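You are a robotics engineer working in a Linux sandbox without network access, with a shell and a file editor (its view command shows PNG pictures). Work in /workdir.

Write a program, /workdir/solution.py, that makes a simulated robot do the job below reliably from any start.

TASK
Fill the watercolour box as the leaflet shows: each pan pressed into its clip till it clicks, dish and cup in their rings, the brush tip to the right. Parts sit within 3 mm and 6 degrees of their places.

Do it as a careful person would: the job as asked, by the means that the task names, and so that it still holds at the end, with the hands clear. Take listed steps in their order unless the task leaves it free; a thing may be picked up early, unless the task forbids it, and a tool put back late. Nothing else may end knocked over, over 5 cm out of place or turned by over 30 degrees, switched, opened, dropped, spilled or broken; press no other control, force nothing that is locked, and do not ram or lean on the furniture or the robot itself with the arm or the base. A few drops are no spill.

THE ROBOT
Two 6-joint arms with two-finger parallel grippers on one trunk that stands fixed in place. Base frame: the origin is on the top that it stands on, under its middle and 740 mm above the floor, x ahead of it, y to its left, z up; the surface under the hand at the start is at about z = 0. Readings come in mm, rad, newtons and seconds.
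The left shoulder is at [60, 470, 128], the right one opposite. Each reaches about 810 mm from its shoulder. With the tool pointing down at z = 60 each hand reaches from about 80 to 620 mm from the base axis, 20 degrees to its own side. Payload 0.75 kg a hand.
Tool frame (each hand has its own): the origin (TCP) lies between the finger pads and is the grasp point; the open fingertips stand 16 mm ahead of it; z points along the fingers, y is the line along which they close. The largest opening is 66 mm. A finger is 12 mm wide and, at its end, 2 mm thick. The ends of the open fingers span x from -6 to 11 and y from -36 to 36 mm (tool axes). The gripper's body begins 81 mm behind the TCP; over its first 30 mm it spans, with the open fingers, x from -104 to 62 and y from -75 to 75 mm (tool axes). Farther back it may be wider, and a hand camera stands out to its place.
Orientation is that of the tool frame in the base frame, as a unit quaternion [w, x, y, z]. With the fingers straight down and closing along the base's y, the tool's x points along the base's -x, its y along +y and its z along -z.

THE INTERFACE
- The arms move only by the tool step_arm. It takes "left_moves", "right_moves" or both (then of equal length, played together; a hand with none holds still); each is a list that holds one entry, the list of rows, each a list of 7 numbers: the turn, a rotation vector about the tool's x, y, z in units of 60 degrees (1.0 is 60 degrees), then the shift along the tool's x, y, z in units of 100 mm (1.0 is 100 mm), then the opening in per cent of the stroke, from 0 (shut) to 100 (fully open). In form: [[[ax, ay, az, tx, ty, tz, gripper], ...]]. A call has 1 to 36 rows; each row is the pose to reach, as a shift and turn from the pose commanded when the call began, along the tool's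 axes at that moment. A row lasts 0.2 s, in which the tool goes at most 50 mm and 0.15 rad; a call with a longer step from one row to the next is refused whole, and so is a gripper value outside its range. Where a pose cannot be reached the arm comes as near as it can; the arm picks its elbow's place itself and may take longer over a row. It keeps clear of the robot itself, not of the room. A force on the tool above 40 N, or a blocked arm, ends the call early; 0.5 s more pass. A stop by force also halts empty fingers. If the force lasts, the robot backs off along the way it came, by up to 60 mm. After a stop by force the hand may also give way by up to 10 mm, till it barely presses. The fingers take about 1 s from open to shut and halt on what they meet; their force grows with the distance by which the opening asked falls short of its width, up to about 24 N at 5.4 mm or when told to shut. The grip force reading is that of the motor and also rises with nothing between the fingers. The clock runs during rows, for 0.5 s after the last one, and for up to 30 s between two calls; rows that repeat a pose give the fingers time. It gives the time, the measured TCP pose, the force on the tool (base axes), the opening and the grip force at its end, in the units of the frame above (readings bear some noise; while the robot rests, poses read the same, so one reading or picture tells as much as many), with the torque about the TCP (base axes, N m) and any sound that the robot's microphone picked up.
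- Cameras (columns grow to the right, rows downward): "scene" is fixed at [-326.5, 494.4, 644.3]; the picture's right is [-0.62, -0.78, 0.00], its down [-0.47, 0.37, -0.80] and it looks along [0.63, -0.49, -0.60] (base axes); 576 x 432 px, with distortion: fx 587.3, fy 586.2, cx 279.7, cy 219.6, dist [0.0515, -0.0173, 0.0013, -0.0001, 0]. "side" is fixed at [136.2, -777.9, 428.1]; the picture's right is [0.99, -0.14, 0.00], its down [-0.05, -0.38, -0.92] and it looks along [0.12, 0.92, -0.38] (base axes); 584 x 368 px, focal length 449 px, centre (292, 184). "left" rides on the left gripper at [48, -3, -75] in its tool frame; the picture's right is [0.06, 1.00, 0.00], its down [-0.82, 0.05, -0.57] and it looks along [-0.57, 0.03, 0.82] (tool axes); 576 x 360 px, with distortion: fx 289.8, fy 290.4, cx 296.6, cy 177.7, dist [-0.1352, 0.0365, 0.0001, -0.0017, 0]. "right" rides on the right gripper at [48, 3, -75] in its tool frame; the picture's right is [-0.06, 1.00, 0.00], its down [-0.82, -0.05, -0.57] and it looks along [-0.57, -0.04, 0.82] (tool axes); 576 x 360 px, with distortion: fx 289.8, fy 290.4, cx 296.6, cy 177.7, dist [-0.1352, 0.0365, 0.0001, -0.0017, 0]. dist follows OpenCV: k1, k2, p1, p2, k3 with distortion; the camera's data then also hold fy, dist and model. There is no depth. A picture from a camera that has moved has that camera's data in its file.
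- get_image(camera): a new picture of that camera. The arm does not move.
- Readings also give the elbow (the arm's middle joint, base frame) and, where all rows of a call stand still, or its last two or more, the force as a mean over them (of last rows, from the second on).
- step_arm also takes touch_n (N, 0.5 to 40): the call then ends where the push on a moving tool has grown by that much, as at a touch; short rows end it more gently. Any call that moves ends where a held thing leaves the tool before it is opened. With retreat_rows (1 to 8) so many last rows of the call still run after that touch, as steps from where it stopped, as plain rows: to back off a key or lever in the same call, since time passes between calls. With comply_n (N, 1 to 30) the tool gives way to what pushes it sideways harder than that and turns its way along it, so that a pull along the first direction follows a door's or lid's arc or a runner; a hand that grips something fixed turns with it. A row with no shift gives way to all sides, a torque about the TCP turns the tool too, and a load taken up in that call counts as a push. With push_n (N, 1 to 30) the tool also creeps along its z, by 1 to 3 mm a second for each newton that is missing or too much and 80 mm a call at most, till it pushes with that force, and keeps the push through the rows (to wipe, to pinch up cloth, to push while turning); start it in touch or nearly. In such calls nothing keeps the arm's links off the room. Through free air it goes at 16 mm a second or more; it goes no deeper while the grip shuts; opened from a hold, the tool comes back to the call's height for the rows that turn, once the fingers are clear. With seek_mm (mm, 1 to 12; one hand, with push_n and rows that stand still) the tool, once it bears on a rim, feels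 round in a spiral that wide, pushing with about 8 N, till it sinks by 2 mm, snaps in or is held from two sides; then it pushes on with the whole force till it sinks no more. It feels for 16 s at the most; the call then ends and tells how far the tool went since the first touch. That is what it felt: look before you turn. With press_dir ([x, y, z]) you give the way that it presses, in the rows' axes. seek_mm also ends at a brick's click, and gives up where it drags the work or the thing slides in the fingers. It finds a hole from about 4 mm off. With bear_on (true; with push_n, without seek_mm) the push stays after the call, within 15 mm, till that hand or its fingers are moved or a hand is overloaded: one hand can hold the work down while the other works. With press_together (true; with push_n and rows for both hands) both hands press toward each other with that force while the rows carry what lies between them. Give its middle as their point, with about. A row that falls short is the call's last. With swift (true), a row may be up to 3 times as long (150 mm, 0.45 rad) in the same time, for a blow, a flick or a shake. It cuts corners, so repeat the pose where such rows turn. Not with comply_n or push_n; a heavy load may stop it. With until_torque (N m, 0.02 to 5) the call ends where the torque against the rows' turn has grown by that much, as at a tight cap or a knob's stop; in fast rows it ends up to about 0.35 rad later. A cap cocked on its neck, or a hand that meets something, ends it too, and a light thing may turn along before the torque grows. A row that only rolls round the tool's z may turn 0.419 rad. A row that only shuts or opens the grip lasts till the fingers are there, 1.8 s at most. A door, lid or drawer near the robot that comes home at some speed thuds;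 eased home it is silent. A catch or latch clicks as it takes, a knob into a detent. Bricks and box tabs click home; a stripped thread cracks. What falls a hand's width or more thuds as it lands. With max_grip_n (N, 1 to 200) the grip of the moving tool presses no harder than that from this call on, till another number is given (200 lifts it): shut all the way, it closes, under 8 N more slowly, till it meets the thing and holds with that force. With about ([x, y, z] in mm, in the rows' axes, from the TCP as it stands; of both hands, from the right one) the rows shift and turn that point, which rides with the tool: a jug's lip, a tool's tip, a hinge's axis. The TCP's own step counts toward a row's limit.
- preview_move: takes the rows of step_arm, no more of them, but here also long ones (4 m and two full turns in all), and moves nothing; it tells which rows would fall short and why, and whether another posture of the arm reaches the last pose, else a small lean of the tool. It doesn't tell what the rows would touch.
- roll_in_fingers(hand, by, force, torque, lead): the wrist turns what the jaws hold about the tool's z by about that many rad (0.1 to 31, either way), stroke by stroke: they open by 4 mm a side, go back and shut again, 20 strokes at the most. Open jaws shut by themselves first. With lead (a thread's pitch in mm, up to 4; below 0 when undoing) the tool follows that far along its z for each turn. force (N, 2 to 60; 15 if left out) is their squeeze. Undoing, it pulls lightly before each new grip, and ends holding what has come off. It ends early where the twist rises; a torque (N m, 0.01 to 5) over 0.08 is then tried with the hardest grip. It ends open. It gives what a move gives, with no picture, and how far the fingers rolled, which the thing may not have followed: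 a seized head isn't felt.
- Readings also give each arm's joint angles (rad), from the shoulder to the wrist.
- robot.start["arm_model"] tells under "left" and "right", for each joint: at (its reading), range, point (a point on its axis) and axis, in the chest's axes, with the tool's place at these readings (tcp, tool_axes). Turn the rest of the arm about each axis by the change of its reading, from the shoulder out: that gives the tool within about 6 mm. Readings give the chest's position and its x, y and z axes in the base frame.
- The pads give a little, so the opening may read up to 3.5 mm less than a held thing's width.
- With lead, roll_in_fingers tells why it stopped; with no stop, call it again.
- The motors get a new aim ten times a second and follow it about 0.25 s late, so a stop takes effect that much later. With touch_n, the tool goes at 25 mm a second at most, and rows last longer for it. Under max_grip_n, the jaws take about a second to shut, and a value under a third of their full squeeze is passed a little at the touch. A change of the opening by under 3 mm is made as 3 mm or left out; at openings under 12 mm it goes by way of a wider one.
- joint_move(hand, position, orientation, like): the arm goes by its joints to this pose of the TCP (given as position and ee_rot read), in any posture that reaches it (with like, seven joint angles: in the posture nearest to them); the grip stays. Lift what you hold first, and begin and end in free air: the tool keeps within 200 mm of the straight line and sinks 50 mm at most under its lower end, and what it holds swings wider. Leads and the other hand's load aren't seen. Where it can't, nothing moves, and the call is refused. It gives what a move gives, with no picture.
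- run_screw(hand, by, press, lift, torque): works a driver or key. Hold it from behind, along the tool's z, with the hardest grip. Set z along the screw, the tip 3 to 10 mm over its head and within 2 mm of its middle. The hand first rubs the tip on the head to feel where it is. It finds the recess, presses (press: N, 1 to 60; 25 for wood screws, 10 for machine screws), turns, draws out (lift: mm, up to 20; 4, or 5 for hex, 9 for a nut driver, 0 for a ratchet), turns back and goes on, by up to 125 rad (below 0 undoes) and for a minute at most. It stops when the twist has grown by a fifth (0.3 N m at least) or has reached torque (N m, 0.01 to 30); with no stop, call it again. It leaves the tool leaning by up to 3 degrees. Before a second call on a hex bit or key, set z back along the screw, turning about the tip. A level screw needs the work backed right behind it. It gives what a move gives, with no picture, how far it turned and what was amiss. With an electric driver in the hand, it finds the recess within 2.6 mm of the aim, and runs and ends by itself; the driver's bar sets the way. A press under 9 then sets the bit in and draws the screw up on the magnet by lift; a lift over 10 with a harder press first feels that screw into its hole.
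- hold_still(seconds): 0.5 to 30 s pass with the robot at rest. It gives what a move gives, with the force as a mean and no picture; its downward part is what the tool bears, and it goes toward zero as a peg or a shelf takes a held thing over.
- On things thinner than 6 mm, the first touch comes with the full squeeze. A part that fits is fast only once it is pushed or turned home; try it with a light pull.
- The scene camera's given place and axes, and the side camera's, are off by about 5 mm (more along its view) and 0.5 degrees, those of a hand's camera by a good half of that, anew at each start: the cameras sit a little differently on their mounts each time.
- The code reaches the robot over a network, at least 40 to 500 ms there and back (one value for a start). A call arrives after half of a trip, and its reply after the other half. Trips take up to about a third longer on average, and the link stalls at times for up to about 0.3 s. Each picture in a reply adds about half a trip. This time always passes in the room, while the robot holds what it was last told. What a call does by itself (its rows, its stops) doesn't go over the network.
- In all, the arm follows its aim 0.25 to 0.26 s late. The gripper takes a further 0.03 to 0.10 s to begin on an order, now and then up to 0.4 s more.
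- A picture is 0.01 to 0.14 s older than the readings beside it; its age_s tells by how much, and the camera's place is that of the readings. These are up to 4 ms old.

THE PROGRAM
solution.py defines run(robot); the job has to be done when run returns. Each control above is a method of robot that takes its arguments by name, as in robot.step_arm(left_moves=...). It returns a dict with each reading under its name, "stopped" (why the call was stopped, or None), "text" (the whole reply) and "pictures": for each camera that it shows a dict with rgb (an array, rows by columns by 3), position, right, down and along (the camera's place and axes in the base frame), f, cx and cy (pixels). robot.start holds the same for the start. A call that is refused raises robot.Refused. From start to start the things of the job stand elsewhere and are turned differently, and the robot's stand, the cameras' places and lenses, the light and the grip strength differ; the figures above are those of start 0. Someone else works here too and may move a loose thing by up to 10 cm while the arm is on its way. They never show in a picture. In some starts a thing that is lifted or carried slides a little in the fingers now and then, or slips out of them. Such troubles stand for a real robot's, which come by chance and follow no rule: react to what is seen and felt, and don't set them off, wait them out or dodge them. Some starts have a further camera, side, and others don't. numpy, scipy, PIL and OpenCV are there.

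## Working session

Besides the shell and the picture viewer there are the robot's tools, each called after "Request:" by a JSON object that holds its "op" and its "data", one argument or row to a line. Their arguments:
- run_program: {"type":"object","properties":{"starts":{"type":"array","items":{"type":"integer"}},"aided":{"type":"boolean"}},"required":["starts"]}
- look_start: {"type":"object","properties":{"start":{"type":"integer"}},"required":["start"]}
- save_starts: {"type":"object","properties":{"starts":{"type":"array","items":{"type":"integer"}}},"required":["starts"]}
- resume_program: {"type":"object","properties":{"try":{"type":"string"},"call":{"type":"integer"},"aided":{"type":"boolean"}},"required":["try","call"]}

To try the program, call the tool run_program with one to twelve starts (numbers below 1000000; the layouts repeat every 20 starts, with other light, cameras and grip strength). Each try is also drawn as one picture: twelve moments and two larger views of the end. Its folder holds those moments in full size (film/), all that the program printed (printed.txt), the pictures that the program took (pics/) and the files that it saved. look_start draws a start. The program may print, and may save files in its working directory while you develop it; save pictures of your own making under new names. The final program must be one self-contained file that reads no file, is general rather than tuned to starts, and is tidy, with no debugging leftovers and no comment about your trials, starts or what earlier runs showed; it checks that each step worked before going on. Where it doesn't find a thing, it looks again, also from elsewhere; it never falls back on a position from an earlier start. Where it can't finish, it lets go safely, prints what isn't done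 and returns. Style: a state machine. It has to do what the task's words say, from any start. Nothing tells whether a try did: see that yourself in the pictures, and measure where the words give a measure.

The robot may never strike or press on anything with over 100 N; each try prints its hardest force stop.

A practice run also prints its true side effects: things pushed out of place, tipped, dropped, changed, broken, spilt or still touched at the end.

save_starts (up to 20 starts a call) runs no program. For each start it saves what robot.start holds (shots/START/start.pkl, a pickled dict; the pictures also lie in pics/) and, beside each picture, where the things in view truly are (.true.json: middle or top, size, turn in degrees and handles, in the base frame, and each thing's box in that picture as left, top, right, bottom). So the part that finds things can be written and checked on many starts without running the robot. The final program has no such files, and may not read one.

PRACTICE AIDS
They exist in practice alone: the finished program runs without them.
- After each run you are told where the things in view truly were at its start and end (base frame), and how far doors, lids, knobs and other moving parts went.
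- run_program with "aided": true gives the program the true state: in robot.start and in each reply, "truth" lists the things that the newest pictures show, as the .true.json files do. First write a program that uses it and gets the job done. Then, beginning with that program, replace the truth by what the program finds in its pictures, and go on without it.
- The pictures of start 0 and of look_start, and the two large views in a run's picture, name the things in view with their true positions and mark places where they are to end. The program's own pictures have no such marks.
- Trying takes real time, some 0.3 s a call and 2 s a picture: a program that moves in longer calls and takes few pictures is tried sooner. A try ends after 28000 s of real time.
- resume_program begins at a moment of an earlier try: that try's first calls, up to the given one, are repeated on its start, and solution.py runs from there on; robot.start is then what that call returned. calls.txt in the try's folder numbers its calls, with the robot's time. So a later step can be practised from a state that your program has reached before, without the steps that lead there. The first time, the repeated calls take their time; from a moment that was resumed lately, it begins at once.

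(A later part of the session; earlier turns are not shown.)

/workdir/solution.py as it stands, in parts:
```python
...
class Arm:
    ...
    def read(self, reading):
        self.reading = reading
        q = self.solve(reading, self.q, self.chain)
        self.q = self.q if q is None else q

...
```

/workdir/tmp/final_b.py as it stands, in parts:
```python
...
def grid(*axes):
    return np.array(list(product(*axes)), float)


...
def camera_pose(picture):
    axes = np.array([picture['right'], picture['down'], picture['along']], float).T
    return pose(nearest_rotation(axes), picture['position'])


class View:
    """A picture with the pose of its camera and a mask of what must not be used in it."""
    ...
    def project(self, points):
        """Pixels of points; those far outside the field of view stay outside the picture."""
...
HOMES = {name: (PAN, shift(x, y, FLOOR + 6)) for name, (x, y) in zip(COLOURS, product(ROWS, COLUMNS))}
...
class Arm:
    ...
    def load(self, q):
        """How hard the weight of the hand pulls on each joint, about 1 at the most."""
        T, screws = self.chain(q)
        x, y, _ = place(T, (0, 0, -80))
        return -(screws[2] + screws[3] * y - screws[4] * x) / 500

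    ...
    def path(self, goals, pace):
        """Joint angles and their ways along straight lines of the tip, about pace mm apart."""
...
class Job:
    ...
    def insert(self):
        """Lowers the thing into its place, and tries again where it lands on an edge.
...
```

```bash
cd /workdir && cmp solution.py runs/026_start119/solution.py && cmp solution.py tmp/final_b.py && python3 - <<'EOF'
import numpy as np,glob,json,cv2,sys
sys.path.insert(0,'.')
import solution as S
# true end positions from the run report: dish, cup, brush, ten pans in the leaflet's colour order
E={121:[330,-117,271,-117,234,-24,333,38,333,12,333,-14,333,-40,333,-66,277,38,277,12,277,-14,277,-40,277,-66],
110:[337,-117,278,-117,240,-25,338,38,338,12,339,-14,339,-40,339,-66,282,38,282,12,283,-14,283,-40,283,-66],
111:[333,-112,273,-113,233,-22,332,43,332,17,333,-9,333,-35,334,-61,276,42,276,16,276,-10,277,-36,278,-62],
112:[287,-63,226,-63,190,31,288,93,288,67,288,41,288,15,288,-11,232,93,232,67,232,41,232,15,232,-11],
113:[338,-112,278,-111,241,-20,340,43,340,17,340,-9,340,-35,340,-61,284,43,284,17,284,-9,284,-35,284,-61],
114:[285,-113,225,-114,188,-21,287,41,287,15,287,-11,287,-37,287,-63,231,41,231,15,231,-11,231,-37,231,-63],
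115:[334,-111,274,-113,236,-22,333,43,334,17,334,-9,335,-35,335,-61,277,42,278,16,278,-10,279,-36,279,-62],
116:[340,-120,280,-120,244,-28,344,35,344,9,343,-17,343,-43,343,-69,288,35,288,9,288,-17,287,-43,287,-69],
117:[288,-61,228,-62,190,29,289,93,289,67,290,41,290,15,290,-11,233,93,233,67,234,41,234,15,234,-11],
118:[335,-106,275,-106,237,-16,336,49,336,23,336,-3,336,-29,337,-55,280,48,280,22,280,-4,280,-30,281,-56],
119:[336,-111,276,-110,238,-18,336,45,336,19,337,-7,337,-33,337,-59,280,45,280,19,281,-7,281,-33,281,-59]}
names=['dish','cup','brush']+list(S.COLOURS); H=np.array([complex(*S.HOMES[n][1][:2,3]) for n in names])
tiles=[]
for s,v in E.items():
    p=np.array(v[::2])+1j*np.array(v[1::2]); a,b=p[3:],H[3:]
    r=np.vdot(b-b.mean(),a-a.mean()); r/=abs(r); c=a.mean()-r*b.mean(); e=abs((p-c)/r-H)
    print(s,'dish %.1f cup %.1f brush %.1f worst pan %.1f mm'%(*e[:3],e[3:].max()))
    f=sorted(glob.glob(f'runs/026_start{s}/film/*.png'))[-1]; im=cv2.imread(f)
    j=json.load(open(f'runs/026_start{s}/pics/000_scene.json')); j['rgb']=cv2.imread(f'runs/026_start{s}/pics/000_scene.png')
    view=S.View(j,S.camera_pose(j)); k=im.shape[1]/j['rgb'].shape[1]
    g=S.grid(np.arange(100,-100,-.8),np.arange(125,-125,-.8)); w=c+r*(g[:,0]+1j*g[:,1])
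    px=view.project(np.c_[w.real,w.imag,np.full(len(w),27)]).reshape(250,-1,2)*k
    t=cv2.remap(im,px.astype(np.float32),None,cv2.INTER_CUBIC); cv2.putText(t,str(s),(3,16),0,.55,(0,255,255),2); tiles.append(t)
tiles.append(0*tiles[0]); cv2.imwrite('tmp/ends.png',np.vstack([np.hstack(tiles[i:i+4]) for i in(0,4,8)]))
EOF
```

```text
121 dish 1.2 cup 0.4 brush 1.1 worst pan 0.0 mm
110 dish 0.7 cup 0.7 brush 1.0 worst pan 0.5 mm
111 dish 0.5 cup 0.5 brush 0.4 worst pan 0.7 mm
112 dish 1.7 cup 1.4 brush 1.8 worst pan 0.0 mm
113 dish 0.4 cup 0.6 brush 0.5 worst pan 0.0 mm
114 dish 0.6 cup 0.4 brush 1.1 worst pan 0.0 mm
115 dish 0.6 cup 0.3 brush 1.1 worst pan 0.3 mm
116 dish 0.9 cup 1.0 brush 0.5 worst pan 0.5 mm
117 dish 0.6 cup 0.4 brush 0.5 worst pan 0.5 mm
118 dish 0.5 cup 0.6 brush 0.7 worst pan 0.5 mm
119 dish 1.7 cup 0.7 brush 1.0 worst pan 0.5 mm
```

View /workdir/tmp/ends.png

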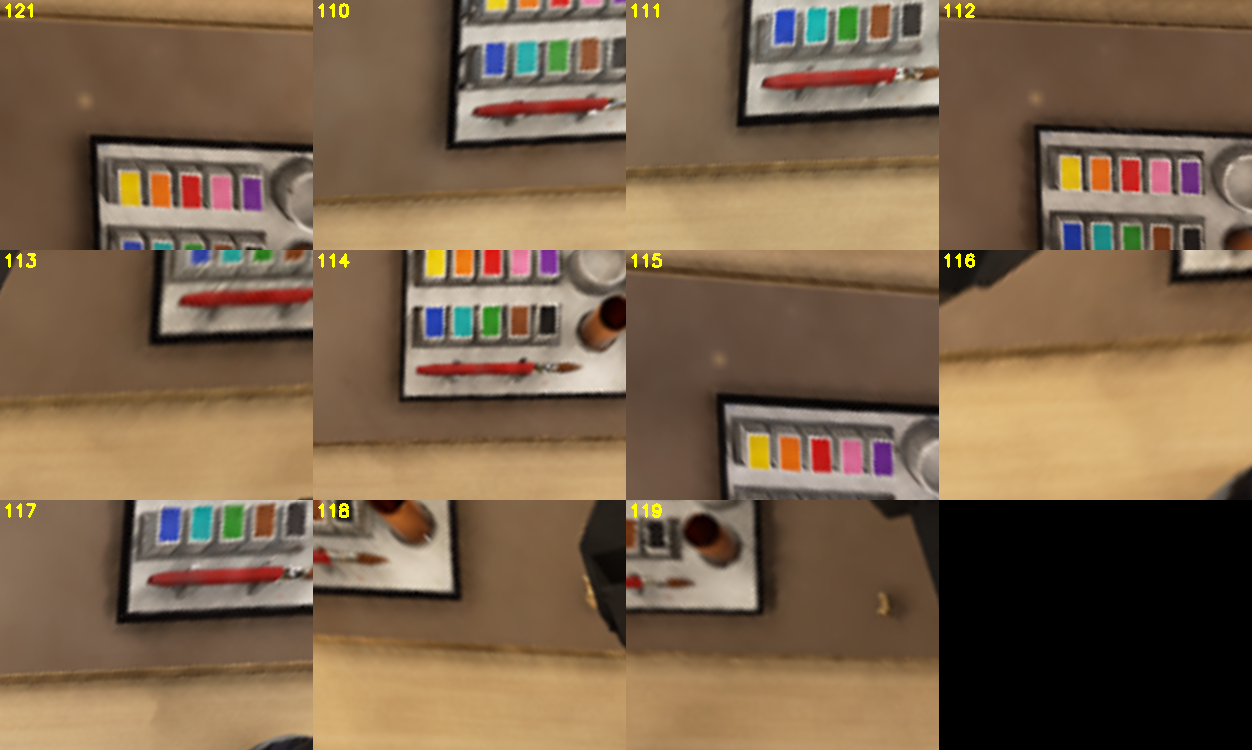

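```bash
cd /workdir && python3 - <<'EOF'
import numpy as np,glob,cv2
tiles=[]
for s in [121]+list(range(110,120)):
    f=sorted(glob.glob(f'runs/026_start{s}/film/*.png'))[-1]; im=cv2.imread(f)
    hsv=cv2.cvtColor(im,cv2.COLOR_BGR2HSV)
    m=((hsv[...,0]>82)&(hsv[...,0]<98)&(hsv[...,1]>130)&(hsv[...,2]>70)).astype(np.float32)  # the teal pan
    y,x=np.unravel_index(cv2.GaussianBlur(m,(0,0),3).argmax(),m.shape); h=int(im.shape[0]*.2)
    t=cv2.resize(cv2.getRectSubPix(im,(2*h+h//2,2*h),(float(x+h*.25),float(y))),(312,250),interpolation=cv2.INTER_CUBIC)
    cv2.putText(t,str(s),(3,16),0,.55,(0,255,255),2); tiles.append(t)
print(im.shape)
tiles.append(0*tiles[0]); cv2.imwrite('tmp/ends2.png',np.vstack([np.hstack(tiles[i:i+4]) for i in(0,4,8)]))
EOF
```

```text
(400, 640, 3)
```

View /workdir/tmp/ends2.png

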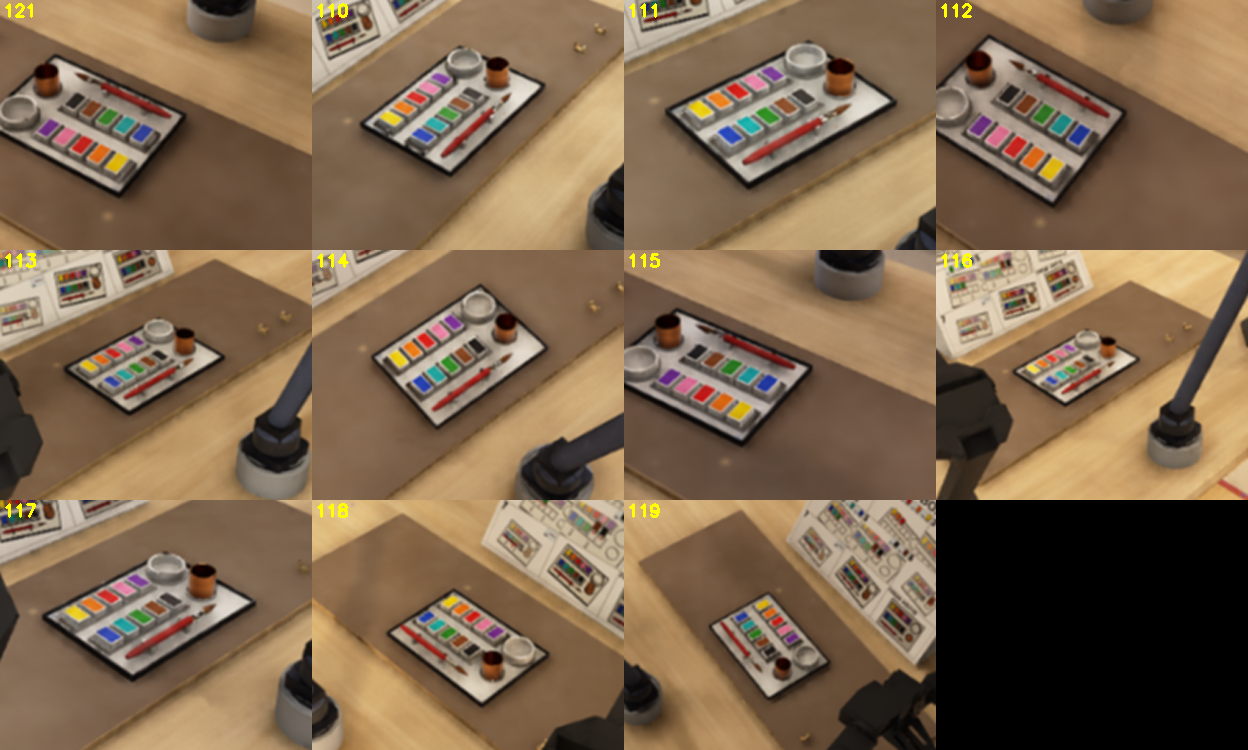

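```bash
cd /workdir && python3 - <<'EOF'
import glob,json,os,numpy as np,cv2
def seq(s):
    R=f'runs/026_start{s}'; calls=[l.split() for l in open(R+'/calls.txt')]
    fs=[f for f in sorted(glob.glob(R+'/pics/*.png')) if not os.path.basename(f).startswith('000')]
    return list(zip([c for c in calls if c[3]=='get_image'],fs))
tiles=[]
for s,sel in((121,slice(-23,-3)),(114,slice(-25,-15))):
    for c,f in seq(s)[sel]:
        t=cv2.resize(cv2.imread(f),(256,160),interpolation=cv2.INTER_AREA); cv2.putText(t,f'{s}:{c[0]}',(3,152),0,.5,(0,255,255),1); tiles.append(t)
cv2.imwrite('tmp/rec.png',np.vstack([np.hstack(tiles[i:i+5]) for i in range(0,30,5)]))
EOF
```

```text
(no output)
```

View /workdir/tmp/rec.png

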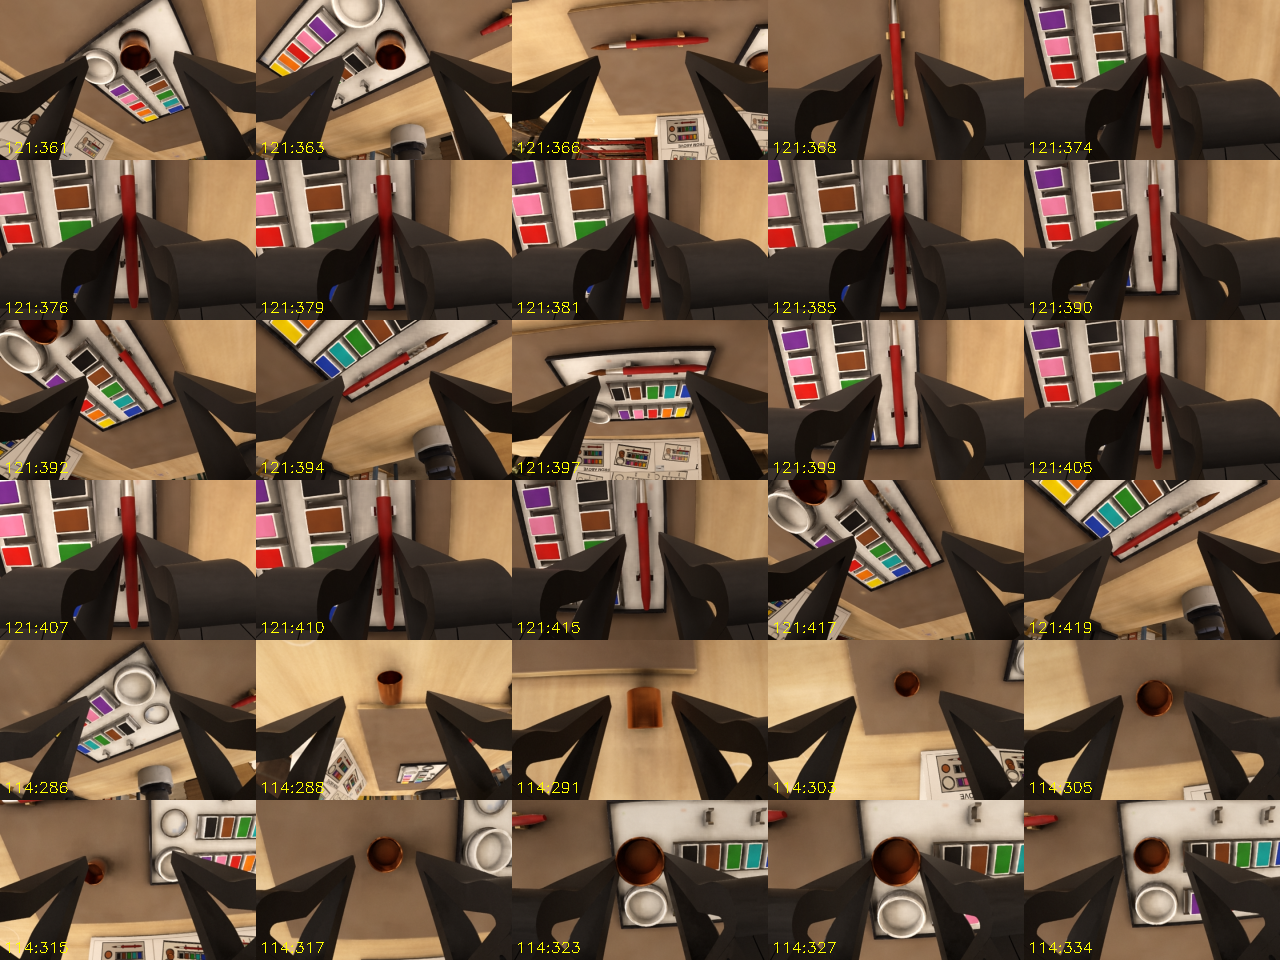

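```bash
cd /workdir && python3 - <<'EOF'
import symtable,builtins,ast,re
src=open('solution.py').read(); import solution as S
bad=set()
def walk(t):
    for s in t.get_symbols():
        if s.is_global() and s.is_referenced() and not hasattr(S,s.get_name()) and not hasattr(builtins,s.get_name()): bad.add(s.get_name())
    for c in t.get_children(): walk(c)
walk(symtable.symtable(src,'solution.py','exec')); print('undefined names:',bad)
t=ast.parse(src)
for c in [n for n in t.body if isinstance(n,ast.ClassDef)]:
    at=[n for n in ast.walk(c) if isinstance(n,ast.Attribute) and isinstance(n.value,ast.Name) and n.value.id=='self']
    have={n.attr for n in at if isinstance(n.ctx,ast.Store)}|set(dir(getattr(S,c.name)))
    print(c.name,{n.attr for n in at}-have or 'ok',end='; ')
print('\nleftovers:',re.findall(r'(?i)\b(truth|debug|trial|todo:|pickle|open\(|imwrite|start \d+|aided)',src), 'longest line',max(map(len,src.splitlines())))
EOF
```

```text
undefined names: {'r', 'y', 'angle', 'rest', 'name', 's', 'spin', 'x', 'xs'}
View ok; Thing ok; Trouble ok; OutOfReach ok; Arm ok; Calibration ok; Table ok; Job ok; 
leftovers: ['todo:'] longest line 110
```

Request:
{"op": "run_program", "data": {
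  "starts": [120,122,123,124,125,126,127,128,129],
  "aided": false
}}

```text
start 120: the program ran to its end; ended at 633 s after 362 calls; force stops 0; side effects: none; picture: runs/027_start120/film.png
truly, at the start (base frame, mm): porcelain mixing dish middle [367.0, -177.0, 20.0], turned -154.0 degrees; copper water cup middle [396.0, -259.0, 29.0], turned -153.0 degrees; pocket brush middle [225.0, -247.0, 23.0], turned -90.0 degrees; paint pan middle [323.0, 222.0, 18.0], turned 162.0 degrees; paint pan middle [254.0, 241.0, 18.0], turned 98.0 degrees; paint pan middle [427.0, 192.0, 18.0], turned -177.0 degrees; paint pan middle [191.0, 162.0, 18.0], turned -88.0 degrees; paint pan middle [381.0, 291.0, 18.0], turned 77.0 degrees; paint pan middle [375.0, 211.0, 18.0], turned -91.0 degrees; paint pan middle [182.0, 316.0, 18.0], turned -74.0 degrees; paint pan middle [305.0, 263.0, 18.0], turned -93.0 degrees; paint pan middle [189.0, 225.0, 18.0], turned -20.0 degrees; paint pan middle [270.0, 150.0, 18.0], turned -79.0 degrees; enamel paint box middle [295.0, 10.0, 20.0], turned -90.0 degrees; watercolour box leaflet middle [590.0, 61.0, 133.0], turned -86.0 degrees; watercolour ware board middle [320.0, 10.0, 12.0], turned -90.0 degrees
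truly, at the end (base frame, mm): porcelain mixing dish middle [341.0, -67.0, 24.0], turned -150.0 degrees; copper water cup middle [281.0, -66.0, 33.0], turned -151.0 degrees; pocket brush middle [247.0, 27.0, 27.0], turned -91.0 degrees; paint pan middle [347.0, 88.0, 22.0], turned -91.0 degrees; paint pan middle [346.0, 62.0, 22.0], turned 89.0 degrees; paint pan middle [345.0, 36.0, 22.0], turned 89.0 degrees; paint pan middle [345.0, 10.0, 22.0], turned 90.0 degrees; paint pan middle [345.0, -16.0, 22.0], turned 89.0 degrees; paint pan middle [291.0, 89.0, 22.0], turned -91.0 degrees; paint pan middle [290.0, 63.0, 22.0], turned -91.0 degrees; paint pan middle [290.0, 37.0, 22.0], turned -91.0 degrees; paint pan middle [289.0, 11.0, 22.0], turned -91.0 degrees; paint pan middle [289.0, -15.0, 22.0], turned 89.0 degrees
The box is filled.

start 122: the program ran to its end; ended at 586 s after 347 calls; force stops 0; side effects: none; picture: runs/027_start122/film.png
truly, at the start (base frame, mm): porcelain mixing dish middle [432.0, -192.0, 20.0], turned 94.0 degrees; copper water cup middle [440.0, -319.0, 29.0], turned 100.0 degrees; pocket brush middle [226.0, -296.0, 23.0], turned -90.0 degrees; paint pan middle [305.0, 161.0, 18.0], turned -86.0 degrees; paint pan middle [251.0, 195.0, 18.0], turned -134.0 degrees; paint pan middle [375.0, 109.0, 18.0], turned -95.0 degrees; paint pan middle [235.0, 109.0, 18.0], turned -85.0 degrees; paint pan middle [432.0, 258.0, 18.0], turned -85.0 degrees; paint pan middle [457.0, 164.0, 18.0], turned -139.0 degrees; paint pan middle [231.0, 290.0, 18.0], turned 66.0 degrees; paint pan middle [349.0, 240.0, 18.0], turned -96.0 degrees; paint pan middle [202.0, 157.0, 18.0], turned 121.0 degrees; paint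 pan middle [305.0, 109.0, 18.0], turned -90.0 degrees; enamel paint box middle [295.0, -40.0, 20.0], turned -90.0 degrees; watercolour ware board middle [320.0, -40.0, 12.0], turned -90.0 degrees; watercolour box leaflet middle [601.0, -55.0, 133.0], turned -93.0 degrees
truly, at the end (base frame, mm): porcelain mixing dish middle [334.0, -115.0, 24.0], turned 97.0 degrees; copper water cup middle [275.0, -115.0, 33.0], turned 93.0 degrees; pocket brush middle [237.0, -25.0, 27.0], turned -90.0 degrees; paint pan middle [335.0, 40.0, 22.0], turned -90.0 degrees; paint pan middle [336.0, 14.0, 22.0], turned -89.0 degrees; paint pan middle [336.0, -12.0, 22.0], turned -89.0 degrees; paint pan middle [336.0, -38.0, 22.0], turned 91.0 degrees; paint pan middle [337.0, -64.0, 22.0], turned -89.0 degrees; paint pan middle [279.0, 39.0, 22.0], turned 91.0 degrees; paint pan middle [280.0, 13.0, 22.0], turned 90.0 degrees; paint pan middle [280.0, -13.0, 22.0], turned -90.0 degrees; paint pan middle [280.0, -39.0, 22.0], turned -89.0 degrees; paint pan middle [281.0, -65.0, 22.0], turned -89.0 degrees; enamel paint box middle [292.0, -43.0, 20.0], turned -89.0 degrees; watercolour ware board middle [320.0, -40.0, 12.0], turned -90.0 degrees
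The box is filled.

start 123: the program ran to its end; ended at 532 s after 354 calls; force stops 0; side effects: none; picture: runs/027_start123/film.png
truly, at the start (base frame, mm): porcelain mixing dish middle [428.0, -295.0, 20.0], turned -49.0 degrees; copper water cup middle [368.0, -468.0, 17.0], turned 145.0 degrees; pocket brush middle [226.0, -346.0, 23.0], turned -90.0 degrees; paint pan middle [311.0, 132.0, 18.0], turned 55.0 degrees; paint pan middle [187.0, 182.0, 18.0], turned 73.0 degrees; paint pan middle [406.0, 42.0, 18.0], turned -177.0 degrees; paint pan middle [164.0, 13.0, 6.0], turned 13.0 degrees; paint pan middle [361.0, 241.0, 18.0], turned -151.0 degrees; paint pan middle [375.0, 111.0, 18.0], turned -91.0 degrees; paint pan middle [235.0, 215.0, 18.0], turned -95.0 degrees; paint pan middle [340.0, 181.0, 18.0], turned -162.0 degrees; paint pan middle [220.0, 125.0, 18.0], turned -28.0 degrees; paint pan middle [289.0, 59.0, 18.0], turned -113.0 degrees; enamel paint box middle [295.0, -90.0, 20.0], turned -90.0 degrees; watercolour ware board middle [320.0, -90.0, 12.0], turned -90.0 degrees; watercolour box leaflet middle [592.0, -108.0, 133.0], turned -95.0 degrees
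truly, at the end (base frame, mm): porcelain mixing dish middle [335.0, -159.0, 24.0], turned 29.0 degrees; copper water cup middle [275.0, -160.0, 33.0], turned 159.0 degrees; pocket brush middle [237.0, -66.0, 27.0], turned -89.0 degrees; paint pan middle [336.0, -4.0, 22.0], turned 90.0 degrees; paint pan middle [336.0, -30.0, 22.0], turned 90.0 degrees; paint pan middle [336.0, -56.0, 22.0], turned 91.0 degrees; paint pan middle [336.0, -82.0, 22.0], turned 90.0 degrees; paint pan middle [336.0, -108.0, 22.0], turned -90.0 degrees; paint pan middle [280.0, -4.0, 22.0], turned -89.0 degrees; paint pan middle [280.0, -30.0, 22.0], turned -89.0 degrees; paint pan middle [280.0, -56.0, 22.0], turned -89.0 degrees; paint pan middle [280.0, -82.0, 22.0], turned -89.0 degrees; paint pan middle [280.0, -108.0, 22.0], turned -90.0 degrees; enamel paint box middle [292.0, -86.0, 20.0], turned -90.0 degrees; watercolour ware board middle [320.0, -90.0, 12.0], turned -90.0 degrees
The box is filled.

start 124: the program ran to its end; ended at 734 s after 386 calls; force stops 0; side effects: none; picture: runs/027_start124/film.png
truly, at the start (base frame, mm): porcelain mixing dish middle [309.0, -170.0, 20.0], turned -110.0 degrees; copper water cup middle [218.0, -251.0, 29.0], turned 77.0 degrees; pocket brush middle [125.0, -247.0, 23.0], turned -90.0 degrees; paint pan middle [267.0, 195.0, 18.0], turned -137.0 degrees; paint pan middle [50.0, 266.0, 6.0], turned -164.0 degrees; paint pan middle [306.0, 102.0, 18.0], turned -23.0 degrees; paint pan middle [83.0, 174.0, 18.0], turned 160.0 degrees; paint pan middle [305.0, 347.0, 18.0], turned 136.0 degrees; paint pan middle [337.0, 218.0, 18.0], turned -43.0 degrees; paint pan middle [140.0, 330.0, 18.0],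 turned -122.0 degrees; paint pan middle [227.0, 271.0, 18.0], turned -81.0 degrees; paint pan middle [135.0, 211.0, 18.0], turned -92.0 degrees; paint pan middle [206.0, 175.0, 18.0], turned 22.0 degrees; watercolour box leaflet middle [507.0, -68.0, 133.0], turned -89.0 degrees
truly, at the end (base frame, mm): porcelain mixing dish middle [235.0, -62.0, 24.0], turned -176.0 degrees; copper water cup middle [175.0, -63.0, 33.0], turned 80.0 degrees; pocket brush middle [137.0, 29.0, 27.0], turned -89.0 degrees; paint pan middle [235.0, 93.0, 22.0], turned -89.0 degrees; paint pan middle [235.0, 67.0, 22.0], turned 91.0 degrees; paint pan middle [236.0, 41.0, 22.0], turned 91.0 degrees; paint pan middle [236.0, 15.0, 22.0], turned 91.0 degrees; paint pan middle [236.0, -11.0, 22.0], turned -89.0 degrees; paint pan middle [179.0, 92.0, 22.0], turned 91.0 degrees; paint pan middle [179.0, 66.0, 22.0], turned -89.0 degrees; paint pan middle [180.0, 40.0, 22.0], turned -89.0 degrees; paint pan middle [180.0, 14.0, 22.0], turned -89.0 degrees; paint pan middle [180.0, -12.0, 22.0], turned 91.0 degrees
The box is filled.

start 125: the program ran to its end; ended at 614 s after 367 calls; force stops 0; side effects: none; picture: runs/027_start125/film.png
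truly, at the start (base frame, mm): porcelain mixing dish middle [453.0, -245.0, 20.0], turned 134.0 degrees; copper water cup middle [413.0, -337.0, 29.0], turned 47.0 degrees; pocket brush middle [226.0, -296.0, 23.0], turned -90.0 degrees; paint pan middle [330.0, 154.0, 18.0], turned 41.0 degrees; paint pan middle [235.0, 213.0, 18.0], turned -88.0 degrees; paint pan middle [425.0, 51.0, 18.0], turned -95.0 degrees; paint pan middle [194.0, 106.0, 18.0], turned -111.0 degrees; paint pan middle [435.0, 291.0, 18.0], turned 103.0 degrees; paint pan middle [449.0, 147.0, 18.0], turned -160.0 degrees; paint pan middle [252.0, 319.0, 13.0], turned -152.0 degrees; paint pan middle [345.0, 224.0, 18.0], turned 121.0 degrees; paint pan middle [194.0, 164.0, 18.0], turned -160.0 degrees; paint pan middle [305.0, 109.0, 18.0], turned -90.0 degrees; enamel paint box middle [295.0, -40.0, 20.0], turned -90.0 degrees; watercolour ware board middle [320.0, -40.0, 12.0], turned -90.0 degrees; watercolour box leaflet middle [609.0, -40.0, 133.0], turned -90.0 degrees
truly, at the end (base frame, mm): porcelain mixing dish middle [337.0, -107.0, 24.0], turned 121.0 degrees; copper water cup middle [277.0, -107.0, 33.0], turned 43.0 degrees; pocket brush middle [239.0, -15.0, 27.0], turned -90.0 degrees; paint pan middle [338.0, 48.0, 22.0], turned 90.0 degrees; paint pan middle [338.0, 22.0, 22.0], turned 90.0 degrees; paint pan middle [338.0, -4.0, 22.0], turned -90.0 degrees; paint pan middle [338.0, -30.0, 22.0], turned -90.0 degrees; paint pan middle [338.0, -56.0, 22.0], turned 90.0 degrees; paint pan middle [282.0, 48.0, 22.0], turned 90.0 degrees; paint pan middle [282.0, 22.0, 22.0], turned -90.0 degrees; paint pan middle [282.0, -4.0, 22.0], turned -89.0 degrees; paint pan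 middle [282.0, -30.0, 22.0], turned -90.0 degrees; paint pan middle [282.0, -56.0, 22.0], turned -90.0 degrees; enamel paint box middle [294.0, -34.0, 20.0], turned -90.0 degrees; watercolour ware board middle [320.0, -40.0, 12.0], turned -90.0 degrees
The box is filled.

start 126: the program ran to its end; ended at 700 s after 374 calls; force stops 0; side effects: none; picture: runs/027_start126/film.png
truly, at the start (base frame, mm): porcelain mixing dish middle [399.0, -275.0, 20.0], turned -98.0 degrees; copper water cup middle [374.0, -378.0, 29.0], turned 37.0 degrees; pocket brush middle [225.0, -347.0, 23.0], turned -90.0 degrees; paint pan middle [305.0, 111.0, 18.0], turned -86.0 degrees; paint pan middle [134.0, 134.0, 6.0], turned -62.0 degrees; paint pan middle [352.0, 50.0, 18.0], turned 54.0 degrees; paint pan middle [184.0, 27.0, 18.0], turned 50.0 degrees; paint pan middle [340.0, 225.0, 18.0], turned 29.0 degrees; paint pan middle [367.0, 99.0, 18.0], turned 86.0 degrees; paint pan middle [152.0, 244.0, 10.0], turned 141.0 degrees; paint pan middle [305.0, 163.0, 18.0], turned -93.0 degrees; paint pan middle [146.0, 77.0, 6.0], turned 52.0 degrees; paint pan middle [305.0, 59.0, 18.0], turned -90.0 degrees; enamel paint box middle [295.0, -90.0, 20.0], turned -90.0 degrees; watercolour ware board middle [320.0, -90.0, 12.0], turned -90.0 degrees; watercolour box leaflet middle [580.0, -79.0, 133.0], turned -91.0 degrees
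truly, at the end (base frame, mm): porcelain mixing dish middle [340.0, -167.0, 24.0], turned -31.0 degrees; copper water cup middle [280.0, -167.0, 33.0], turned 42.0 degrees; pocket brush middle [244.0, -75.0, 27.0], turned -90.0 degrees; paint pan middle [343.0, -12.0, 22.0], turned -90.0 degrees; paint pan middle [343.0, -38.0, 22.0], turned 90.0 degrees; paint pan middle [343.0, -64.0, 22.0], turned 90.0 degrees; paint pan middle [343.0, -90.0, 22.0], turned 90.0 degrees; paint pan middle [342.0, -116.0, 22.0], turned 90.0 degrees; paint pan middle [287.0, -12.0, 22.0], turned 90.0 degrees; paint pan middle [287.0, -38.0, 22.0], turned 90.0 degrees; paint pan middle [287.0, -64.0, 22.0], turned -90.0 degrees; paint pan middle [287.0, -90.0, 22.0], turned 90.0 degrees; paint pan middle [286.0, -116.0, 22.0], turned -90.0 degrees; enamel paint box middle [299.0, -94.0, 20.0], turned -90.0 degrees; watercolour ware board middle [320.0, -90.0, 12.0], turned -90.0 degrees
The box is filled.

start 127: the program ran to its end; ended at 616 s after 372 calls; force stops 0; side effects: none; picture: runs/027_start127/film.png
truly, at the start (base frame, mm): porcelain mixing dish middle [394.0, -165.0, 20.0], turned 167.0 degrees; copper water cup middle [407.0, -302.0, 29.0], turned -30.0 degrees; pocket brush middle [225.0, -247.0, 23.0], turned -90.0 degrees; paint pan middle [261.0, 177.0, 18.0], turned -6.0 degrees; paint pan middle [135.0, 292.0, 6.0], turned 119.0 degrees; paint pan middle [375.0, 159.0, 18.0], turned -95.0 degrees; paint pan middle [162.0, 150.0, 6.0], turned 55.0 degrees; paint pan middle [397.0, 355.0, 18.0], turned 31.0 degrees; paint pan middle [375.0, 211.0, 18.0], turned -91.0 degrees; paint pan middle [249.0, 397.0, 6.0], turned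 129.0 degrees; paint pan middle [305.0, 263.0, 18.0], turned -93.0 degrees; paint pan middle [199.0, 234.0, 18.0], turned 100.0 degrees; paint pan middle [305.0, 159.0, 18.0], turned -90.0 degrees; enamel paint box middle [295.0, 10.0, 20.0], turned -90.0 degrees; watercolour ware board middle [320.0, 10.0, 12.0], turned -90.0 degrees; watercolour box leaflet middle [605.0, -3.0, 133.0], turned -93.0 degrees
truly, at the end (base frame, mm): porcelain mixing dish middle [336.0, -63.0, 24.0], turned 170.0 degrees; copper water cup middle [276.0, -64.0, 33.0], turned -30.0 degrees; pocket brush middle [238.0, 28.0, 27.0], turned -90.0 degrees; paint pan middle [338.0, 91.0, 22.0], turned -90.0 degrees; paint pan middle [338.0, 65.0, 22.0], turned -90.0 degrees; paint pan middle [338.0, 39.0, 22.0], turned -89.0 degrees; paint pan middle [338.0, 13.0, 22.0], turned 91.0 degrees; paint pan middle [338.0, -13.0, 22.0], turned 91.0 degrees; paint pan middle [282.0, 91.0, 22.0], turned -89.0 degrees; paint pan middle [282.0, 65.0, 22.0], turned -89.0 degrees; paint pan middle [282.0, 39.0, 22.0], turned -89.0 degrees; paint pan middle [282.0, 13.0, 22.0], turned 90.0 degrees; paint pan middle [282.0, -13.0, 22.0], turned -89.0 degrees
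The box is filled.

start 128: the program ran to its end; ended at 658 s after 383 calls; force stops 0; side effects: none; picture: runs/027_start128/film.png
truly, at the start (base frame, mm): porcelain mixing dish middle [389.0, -210.0, 20.0], turned -114.0 degrees; copper water cup middle [332.0, -411.0, 17.0], turned 143.0 degrees; pocket brush middle [226.0, -296.0, 23.0], turned -90.0 degrees; paint pan middle [284.0, 153.0, 18.0], turned 158.0 degrees; paint pan middle [158.0, 205.0, 6.0], turned 35.0 degrees; paint pan middle [417.0, 77.0, 18.0], turned -35.0 degrees; paint pan middle [158.0, 30.0, 6.0], turned -121.0 degrees; paint pan middle [359.0, 284.0, 18.0], turned 61.0 degrees; paint pan middle [375.0, 161.0, 18.0], turned -91.0 degrees; paint pan middle [153.0, 257.0, 6.0], turned -10.0 degrees; paint pan middle [278.0, 223.0, 18.0], turned -83.0 degrees; paint pan middle [164.0, 149.0, 11.0], turned 111.0 degrees; paint pan middle [305.0, 109.0, 18.0], turned -90.0 degrees; enamel paint box middle [295.0, -40.0, 20.0], turned -90.0 degrees; watercolour ware board middle [320.0, -40.0, 12.0], turned -90.0 degrees; watercolour box leaflet middle [613.0, -43.0, 133.0], turned -92.0 degrees
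truly, at the end (base frame, mm): porcelain mixing dish middle [337.0, -112.0, 24.0], turned -113.0 degrees; copper water cup middle [278.0, -112.0, 33.0], turned 136.0 degrees; pocket brush middle [240.0, -21.0, 27.0], turned -90.0 degrees; paint pan middle [338.0, 43.0, 22.0], turned 91.0 degrees; paint pan middle [339.0, 17.0, 22.0], turned -90.0 degrees; paint pan middle [339.0, -9.0, 22.0], turned 90.0 degrees; paint pan middle [339.0, -35.0, 22.0], turned 91.0 degrees; paint pan middle [339.0, -61.0, 22.0], turned 91.0 degrees; paint pan middle [282.0, 43.0, 22.0], turned -89.0 degrees; paint pan middle [283.0, 17.0, 22.0], turned -90.0 degrees; paint pan middle [283.0, -9.0, 22.0], turned -89.0 degrees; paint pan middle [283.0, -35.0, 22.0], turned 91.0 degrees; paint pan middle [283.0, -61.0, 22.0], turned -89.0 degrees; enamel paint box middle [295.0, -39.0, 20.0], turned -90.0 degrees; watercolour ware board middle [320.0, -40.0, 12.0], turned -90.0 degrees
The box is filled.

start 129: the program ran to its end; ended at 614 s after 391 calls; force stops 0; side effects: none; picture: runs/027_start129/film.png
truly, at the start (base frame, mm): porcelain mixing dish middle [440.0, -243.0, 20.0], turned 158.0 degrees; copper water cup middle [330.0, -381.0, 29.0], turned 113.0 degrees; pocket brush middle [225.0, -297.0, 23.0], turned -90.0 degrees; paint pan middle [294.0, 155.0, 18.0], turned -166.0 degrees; paint pan middle [160.0, 212.0, 6.0], turned 121.0 degrees; paint pan middle [426.0, 119.0, 18.0], turned 180.0 degrees; paint pan middle [184.0, 91.0, 18.0], turned -62.0 degrees; paint pan middle [385.0, 241.0, 18.0], turned -150.0 degrees; paint pan middle [375.0, 161.0, 18.0], turned -91.0 degrees; paint pan middle [144.0, 278.0, 6.0], turned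 -86.0 degrees; paint pan middle [305.0, 213.0, 18.0], turned -93.0 degrees; paint pan middle [204.0, 171.0, 18.0], turned 2.0 degrees; paint pan middle [275.0, 104.0, 18.0], turned 72.0 degrees; enamel paint box middle [295.0, -40.0, 20.0], turned -90.0 degrees; watercolour ware board middle [320.0, -40.0, 12.0], turned -90.0 degrees; watercolour box leaflet middle [617.0, -71.0, 133.0], turned -90.0 degrees
truly, at the end (base frame, mm): porcelain mixing dish middle [335.0, -115.0, 24.0], turned -135.0 degrees; copper water cup middle [275.0, -114.0, 33.0], turned -89.0 degrees; pocket brush middle [239.0, -22.0, 27.0], turned -90.0 degrees; paint pan middle [339.0, 40.0, 22.0], turned -90.0 degrees; paint pan middle [339.0, 14.0, 22.0], turned -90.0 degrees; paint pan middle [338.0, -12.0, 22.0], turned 90.0 degrees; paint pan middle [338.0, -38.0, 22.0], turned 90.0 degrees; paint pan middle [338.0, -64.0, 22.0], turned -91.0 degrees; paint pan middle [283.0, 41.0, 22.0], turned -90.0 degrees; paint pan middle [283.0, 15.0, 22.0], turned 90.0 degrees; paint pan middle [282.0, -11.0, 22.0], turned -90.0 degrees; paint pan middle [282.0, -37.0, 22.0], turned 90.0 degrees; paint pan middle [282.0, -63.0, 22.0], turned 90.0 degrees; enamel paint box middle [294.0, -41.0, 20.0], turned -90.0 degrees; watercolour ware board middle [320.0, -40.0, 12.0], turned -90.0 degrees
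The box is filled.
```

```bash
cd /workdir && cmp solution.py runs/027_start129/solution.py && cmp solution.py runs/026_start121/solution.py && echo "same file in all 20 tries" && python3 - <<'EOF'
import numpy as np,glob,cv2,sys,dis,builtins,types
sys.path.insert(0,'.')
import solution as S
bad=set()
def walk(c):
    for i in dis.get_instructions(c):
        if i.opname=='LOAD_GLOBAL' and not hasattr(S,i.argval) and not hasattr(builtins,i.argval): bad.add(i.argval)
    for k in c.co_consts:
        if isinstance(k,types.CodeType): walk(k)
walk(compile(open('solution.py').read(),'s','exec')); print('undefined globals in the bytecode:',bad or 'none')
E={120:[341,-67,281,-66,247,27,347,88,346,62,345,36,345,10,345,-16,291,89,290,63,290,37,289,11,289,-15],
122:[334,-115,275,-115,237,-25,335,40,336,14,336,-12,336,-38,337,-64,279,39,280,13,280,-13,280,-39,281,-65],
123:[335,-159,275,-160,237,-66,336,-4,336,-30,336,-56,336,-82,336,-108,280,-4,280,-30,280,-56,280,-82,280,-108],
124:[235,-62,175,-63,137,29,235,93,235,67,236,41,236,15,236,-11,179,92,179,66,180,40,180,14,180,-12],
125:[337,-107,277,-107,239,-15,338,48,338,22,338,-4,338,-30,338,-56,282,48,282,22,282,-4,282,-30,282,-56],
126:[340,-167,280,-167,244,-75,343,-12,343,-38,343,-64,343,-90,342,-116,287,-12,287,-38,287,-64,287,-90,286,-116],
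127:[336,-63,276,-64,238,28,338,91,338,65,338,39,338,13,338,-13,282,91,282,65,282,39,282,13,282,-13],
128:[337,-112,278,-112,240,-21,338,43,339,17,339,-9,339,-35,339,-61,282,43,283,17,283,-9,283,-35,283,-61],
129:[335,-115,275,-114,239,-22,339,40,339,14,338,-12,338,-38,338,-64,283,41,283,15,282,-11,282,-37,282,-63]}
H=np.array([complex(*S.HOMES[n][1][:2,3]) for n in ['dish','cup','brush']+list(S.COLOURS)]); tiles=[]
for s,v in E.items():
    p=np.array(v[::2])+1j*np.array(v[1::2]); a,b=p[3:],H[3:]
    r=np.vdot(b-b.mean(),a-a.mean()); r/=abs(r); c=a.mean()-r*b.mean(); e=abs((p-c)/r-H)
    print(s,'dish %.1f cup %.1f brush %.1f worst pan %.1f mm'%(*e[:3],e[3:].max()))
    im=cv2.imread(sorted(glob.glob(f'runs/027_start{s}/film/*.png'))[-1]); hsv=cv2.cvtColor(im,cv2.COLOR_BGR2HSV)
    m=((hsv[...,0]>82)&(hsv[...,0]<98)&(hsv[...,1]>130)&(hsv[...,2]>70)).astype(np.float32)
    y,x=np.unravel_index(cv2.GaussianBlur(m,(0,0),3).argmax(),m.shape)
    t=cv2.resize(cv2.getRectSubPix(im,(220,160),(float(x),float(y))),(330,240),interpolation=cv2.INTER_CUBIC)
    cv2.putText(t,str(s),(3,16),0,.55,(0,255,255),2); tiles.append(t)
cv2.imwrite('tmp/ends3.png',np.vstack([np.hstack(tiles[i:i+3]) for i in(0,3,6)]))
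EOF
```

```text
same file in all 20 tries
undefined globals in the bytecode: none
120 dish 1.0 cup 1.0 brush 1.0 worst pan 0.7 mm
122 dish 1.8 cup 0.9 brush 0.5 worst pan 0.4 mm
123 dish 1.0 cup 1.7 brush 1.1 worst pan 0.0 mm
124 dish 0.3 cup 0.4 brush 0.9 worst pan 0.4 mm
125 dish 1.0 cup 1.1 brush 0.5 worst pan 0.0 mm
126 dish 0.5 cup 0.6 brush 0.8 worst pan 0.6 mm
127 dish 0.6 cup 0.4 brush 0.5 worst pan 0.0 mm
128 dish 0.7 cup 0.7 brush 0.9 worst pan 0.6 mm
129 dish 0.6 cup 0.4 brush 0.5 worst pan 0.4 mm
```

View /workdir/tmp/ends3.png

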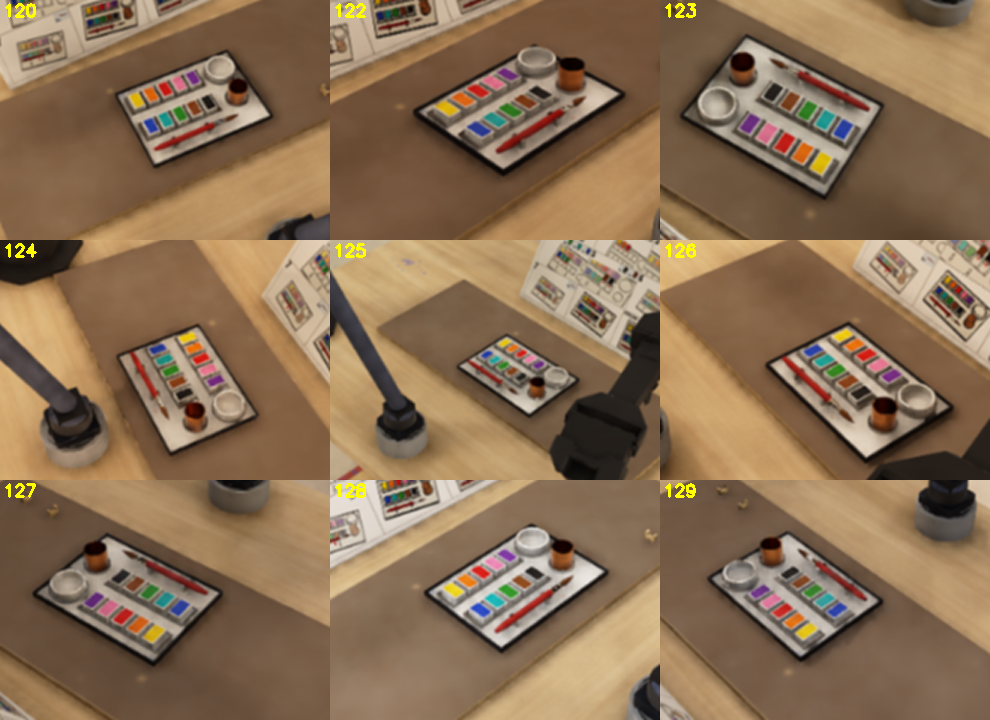

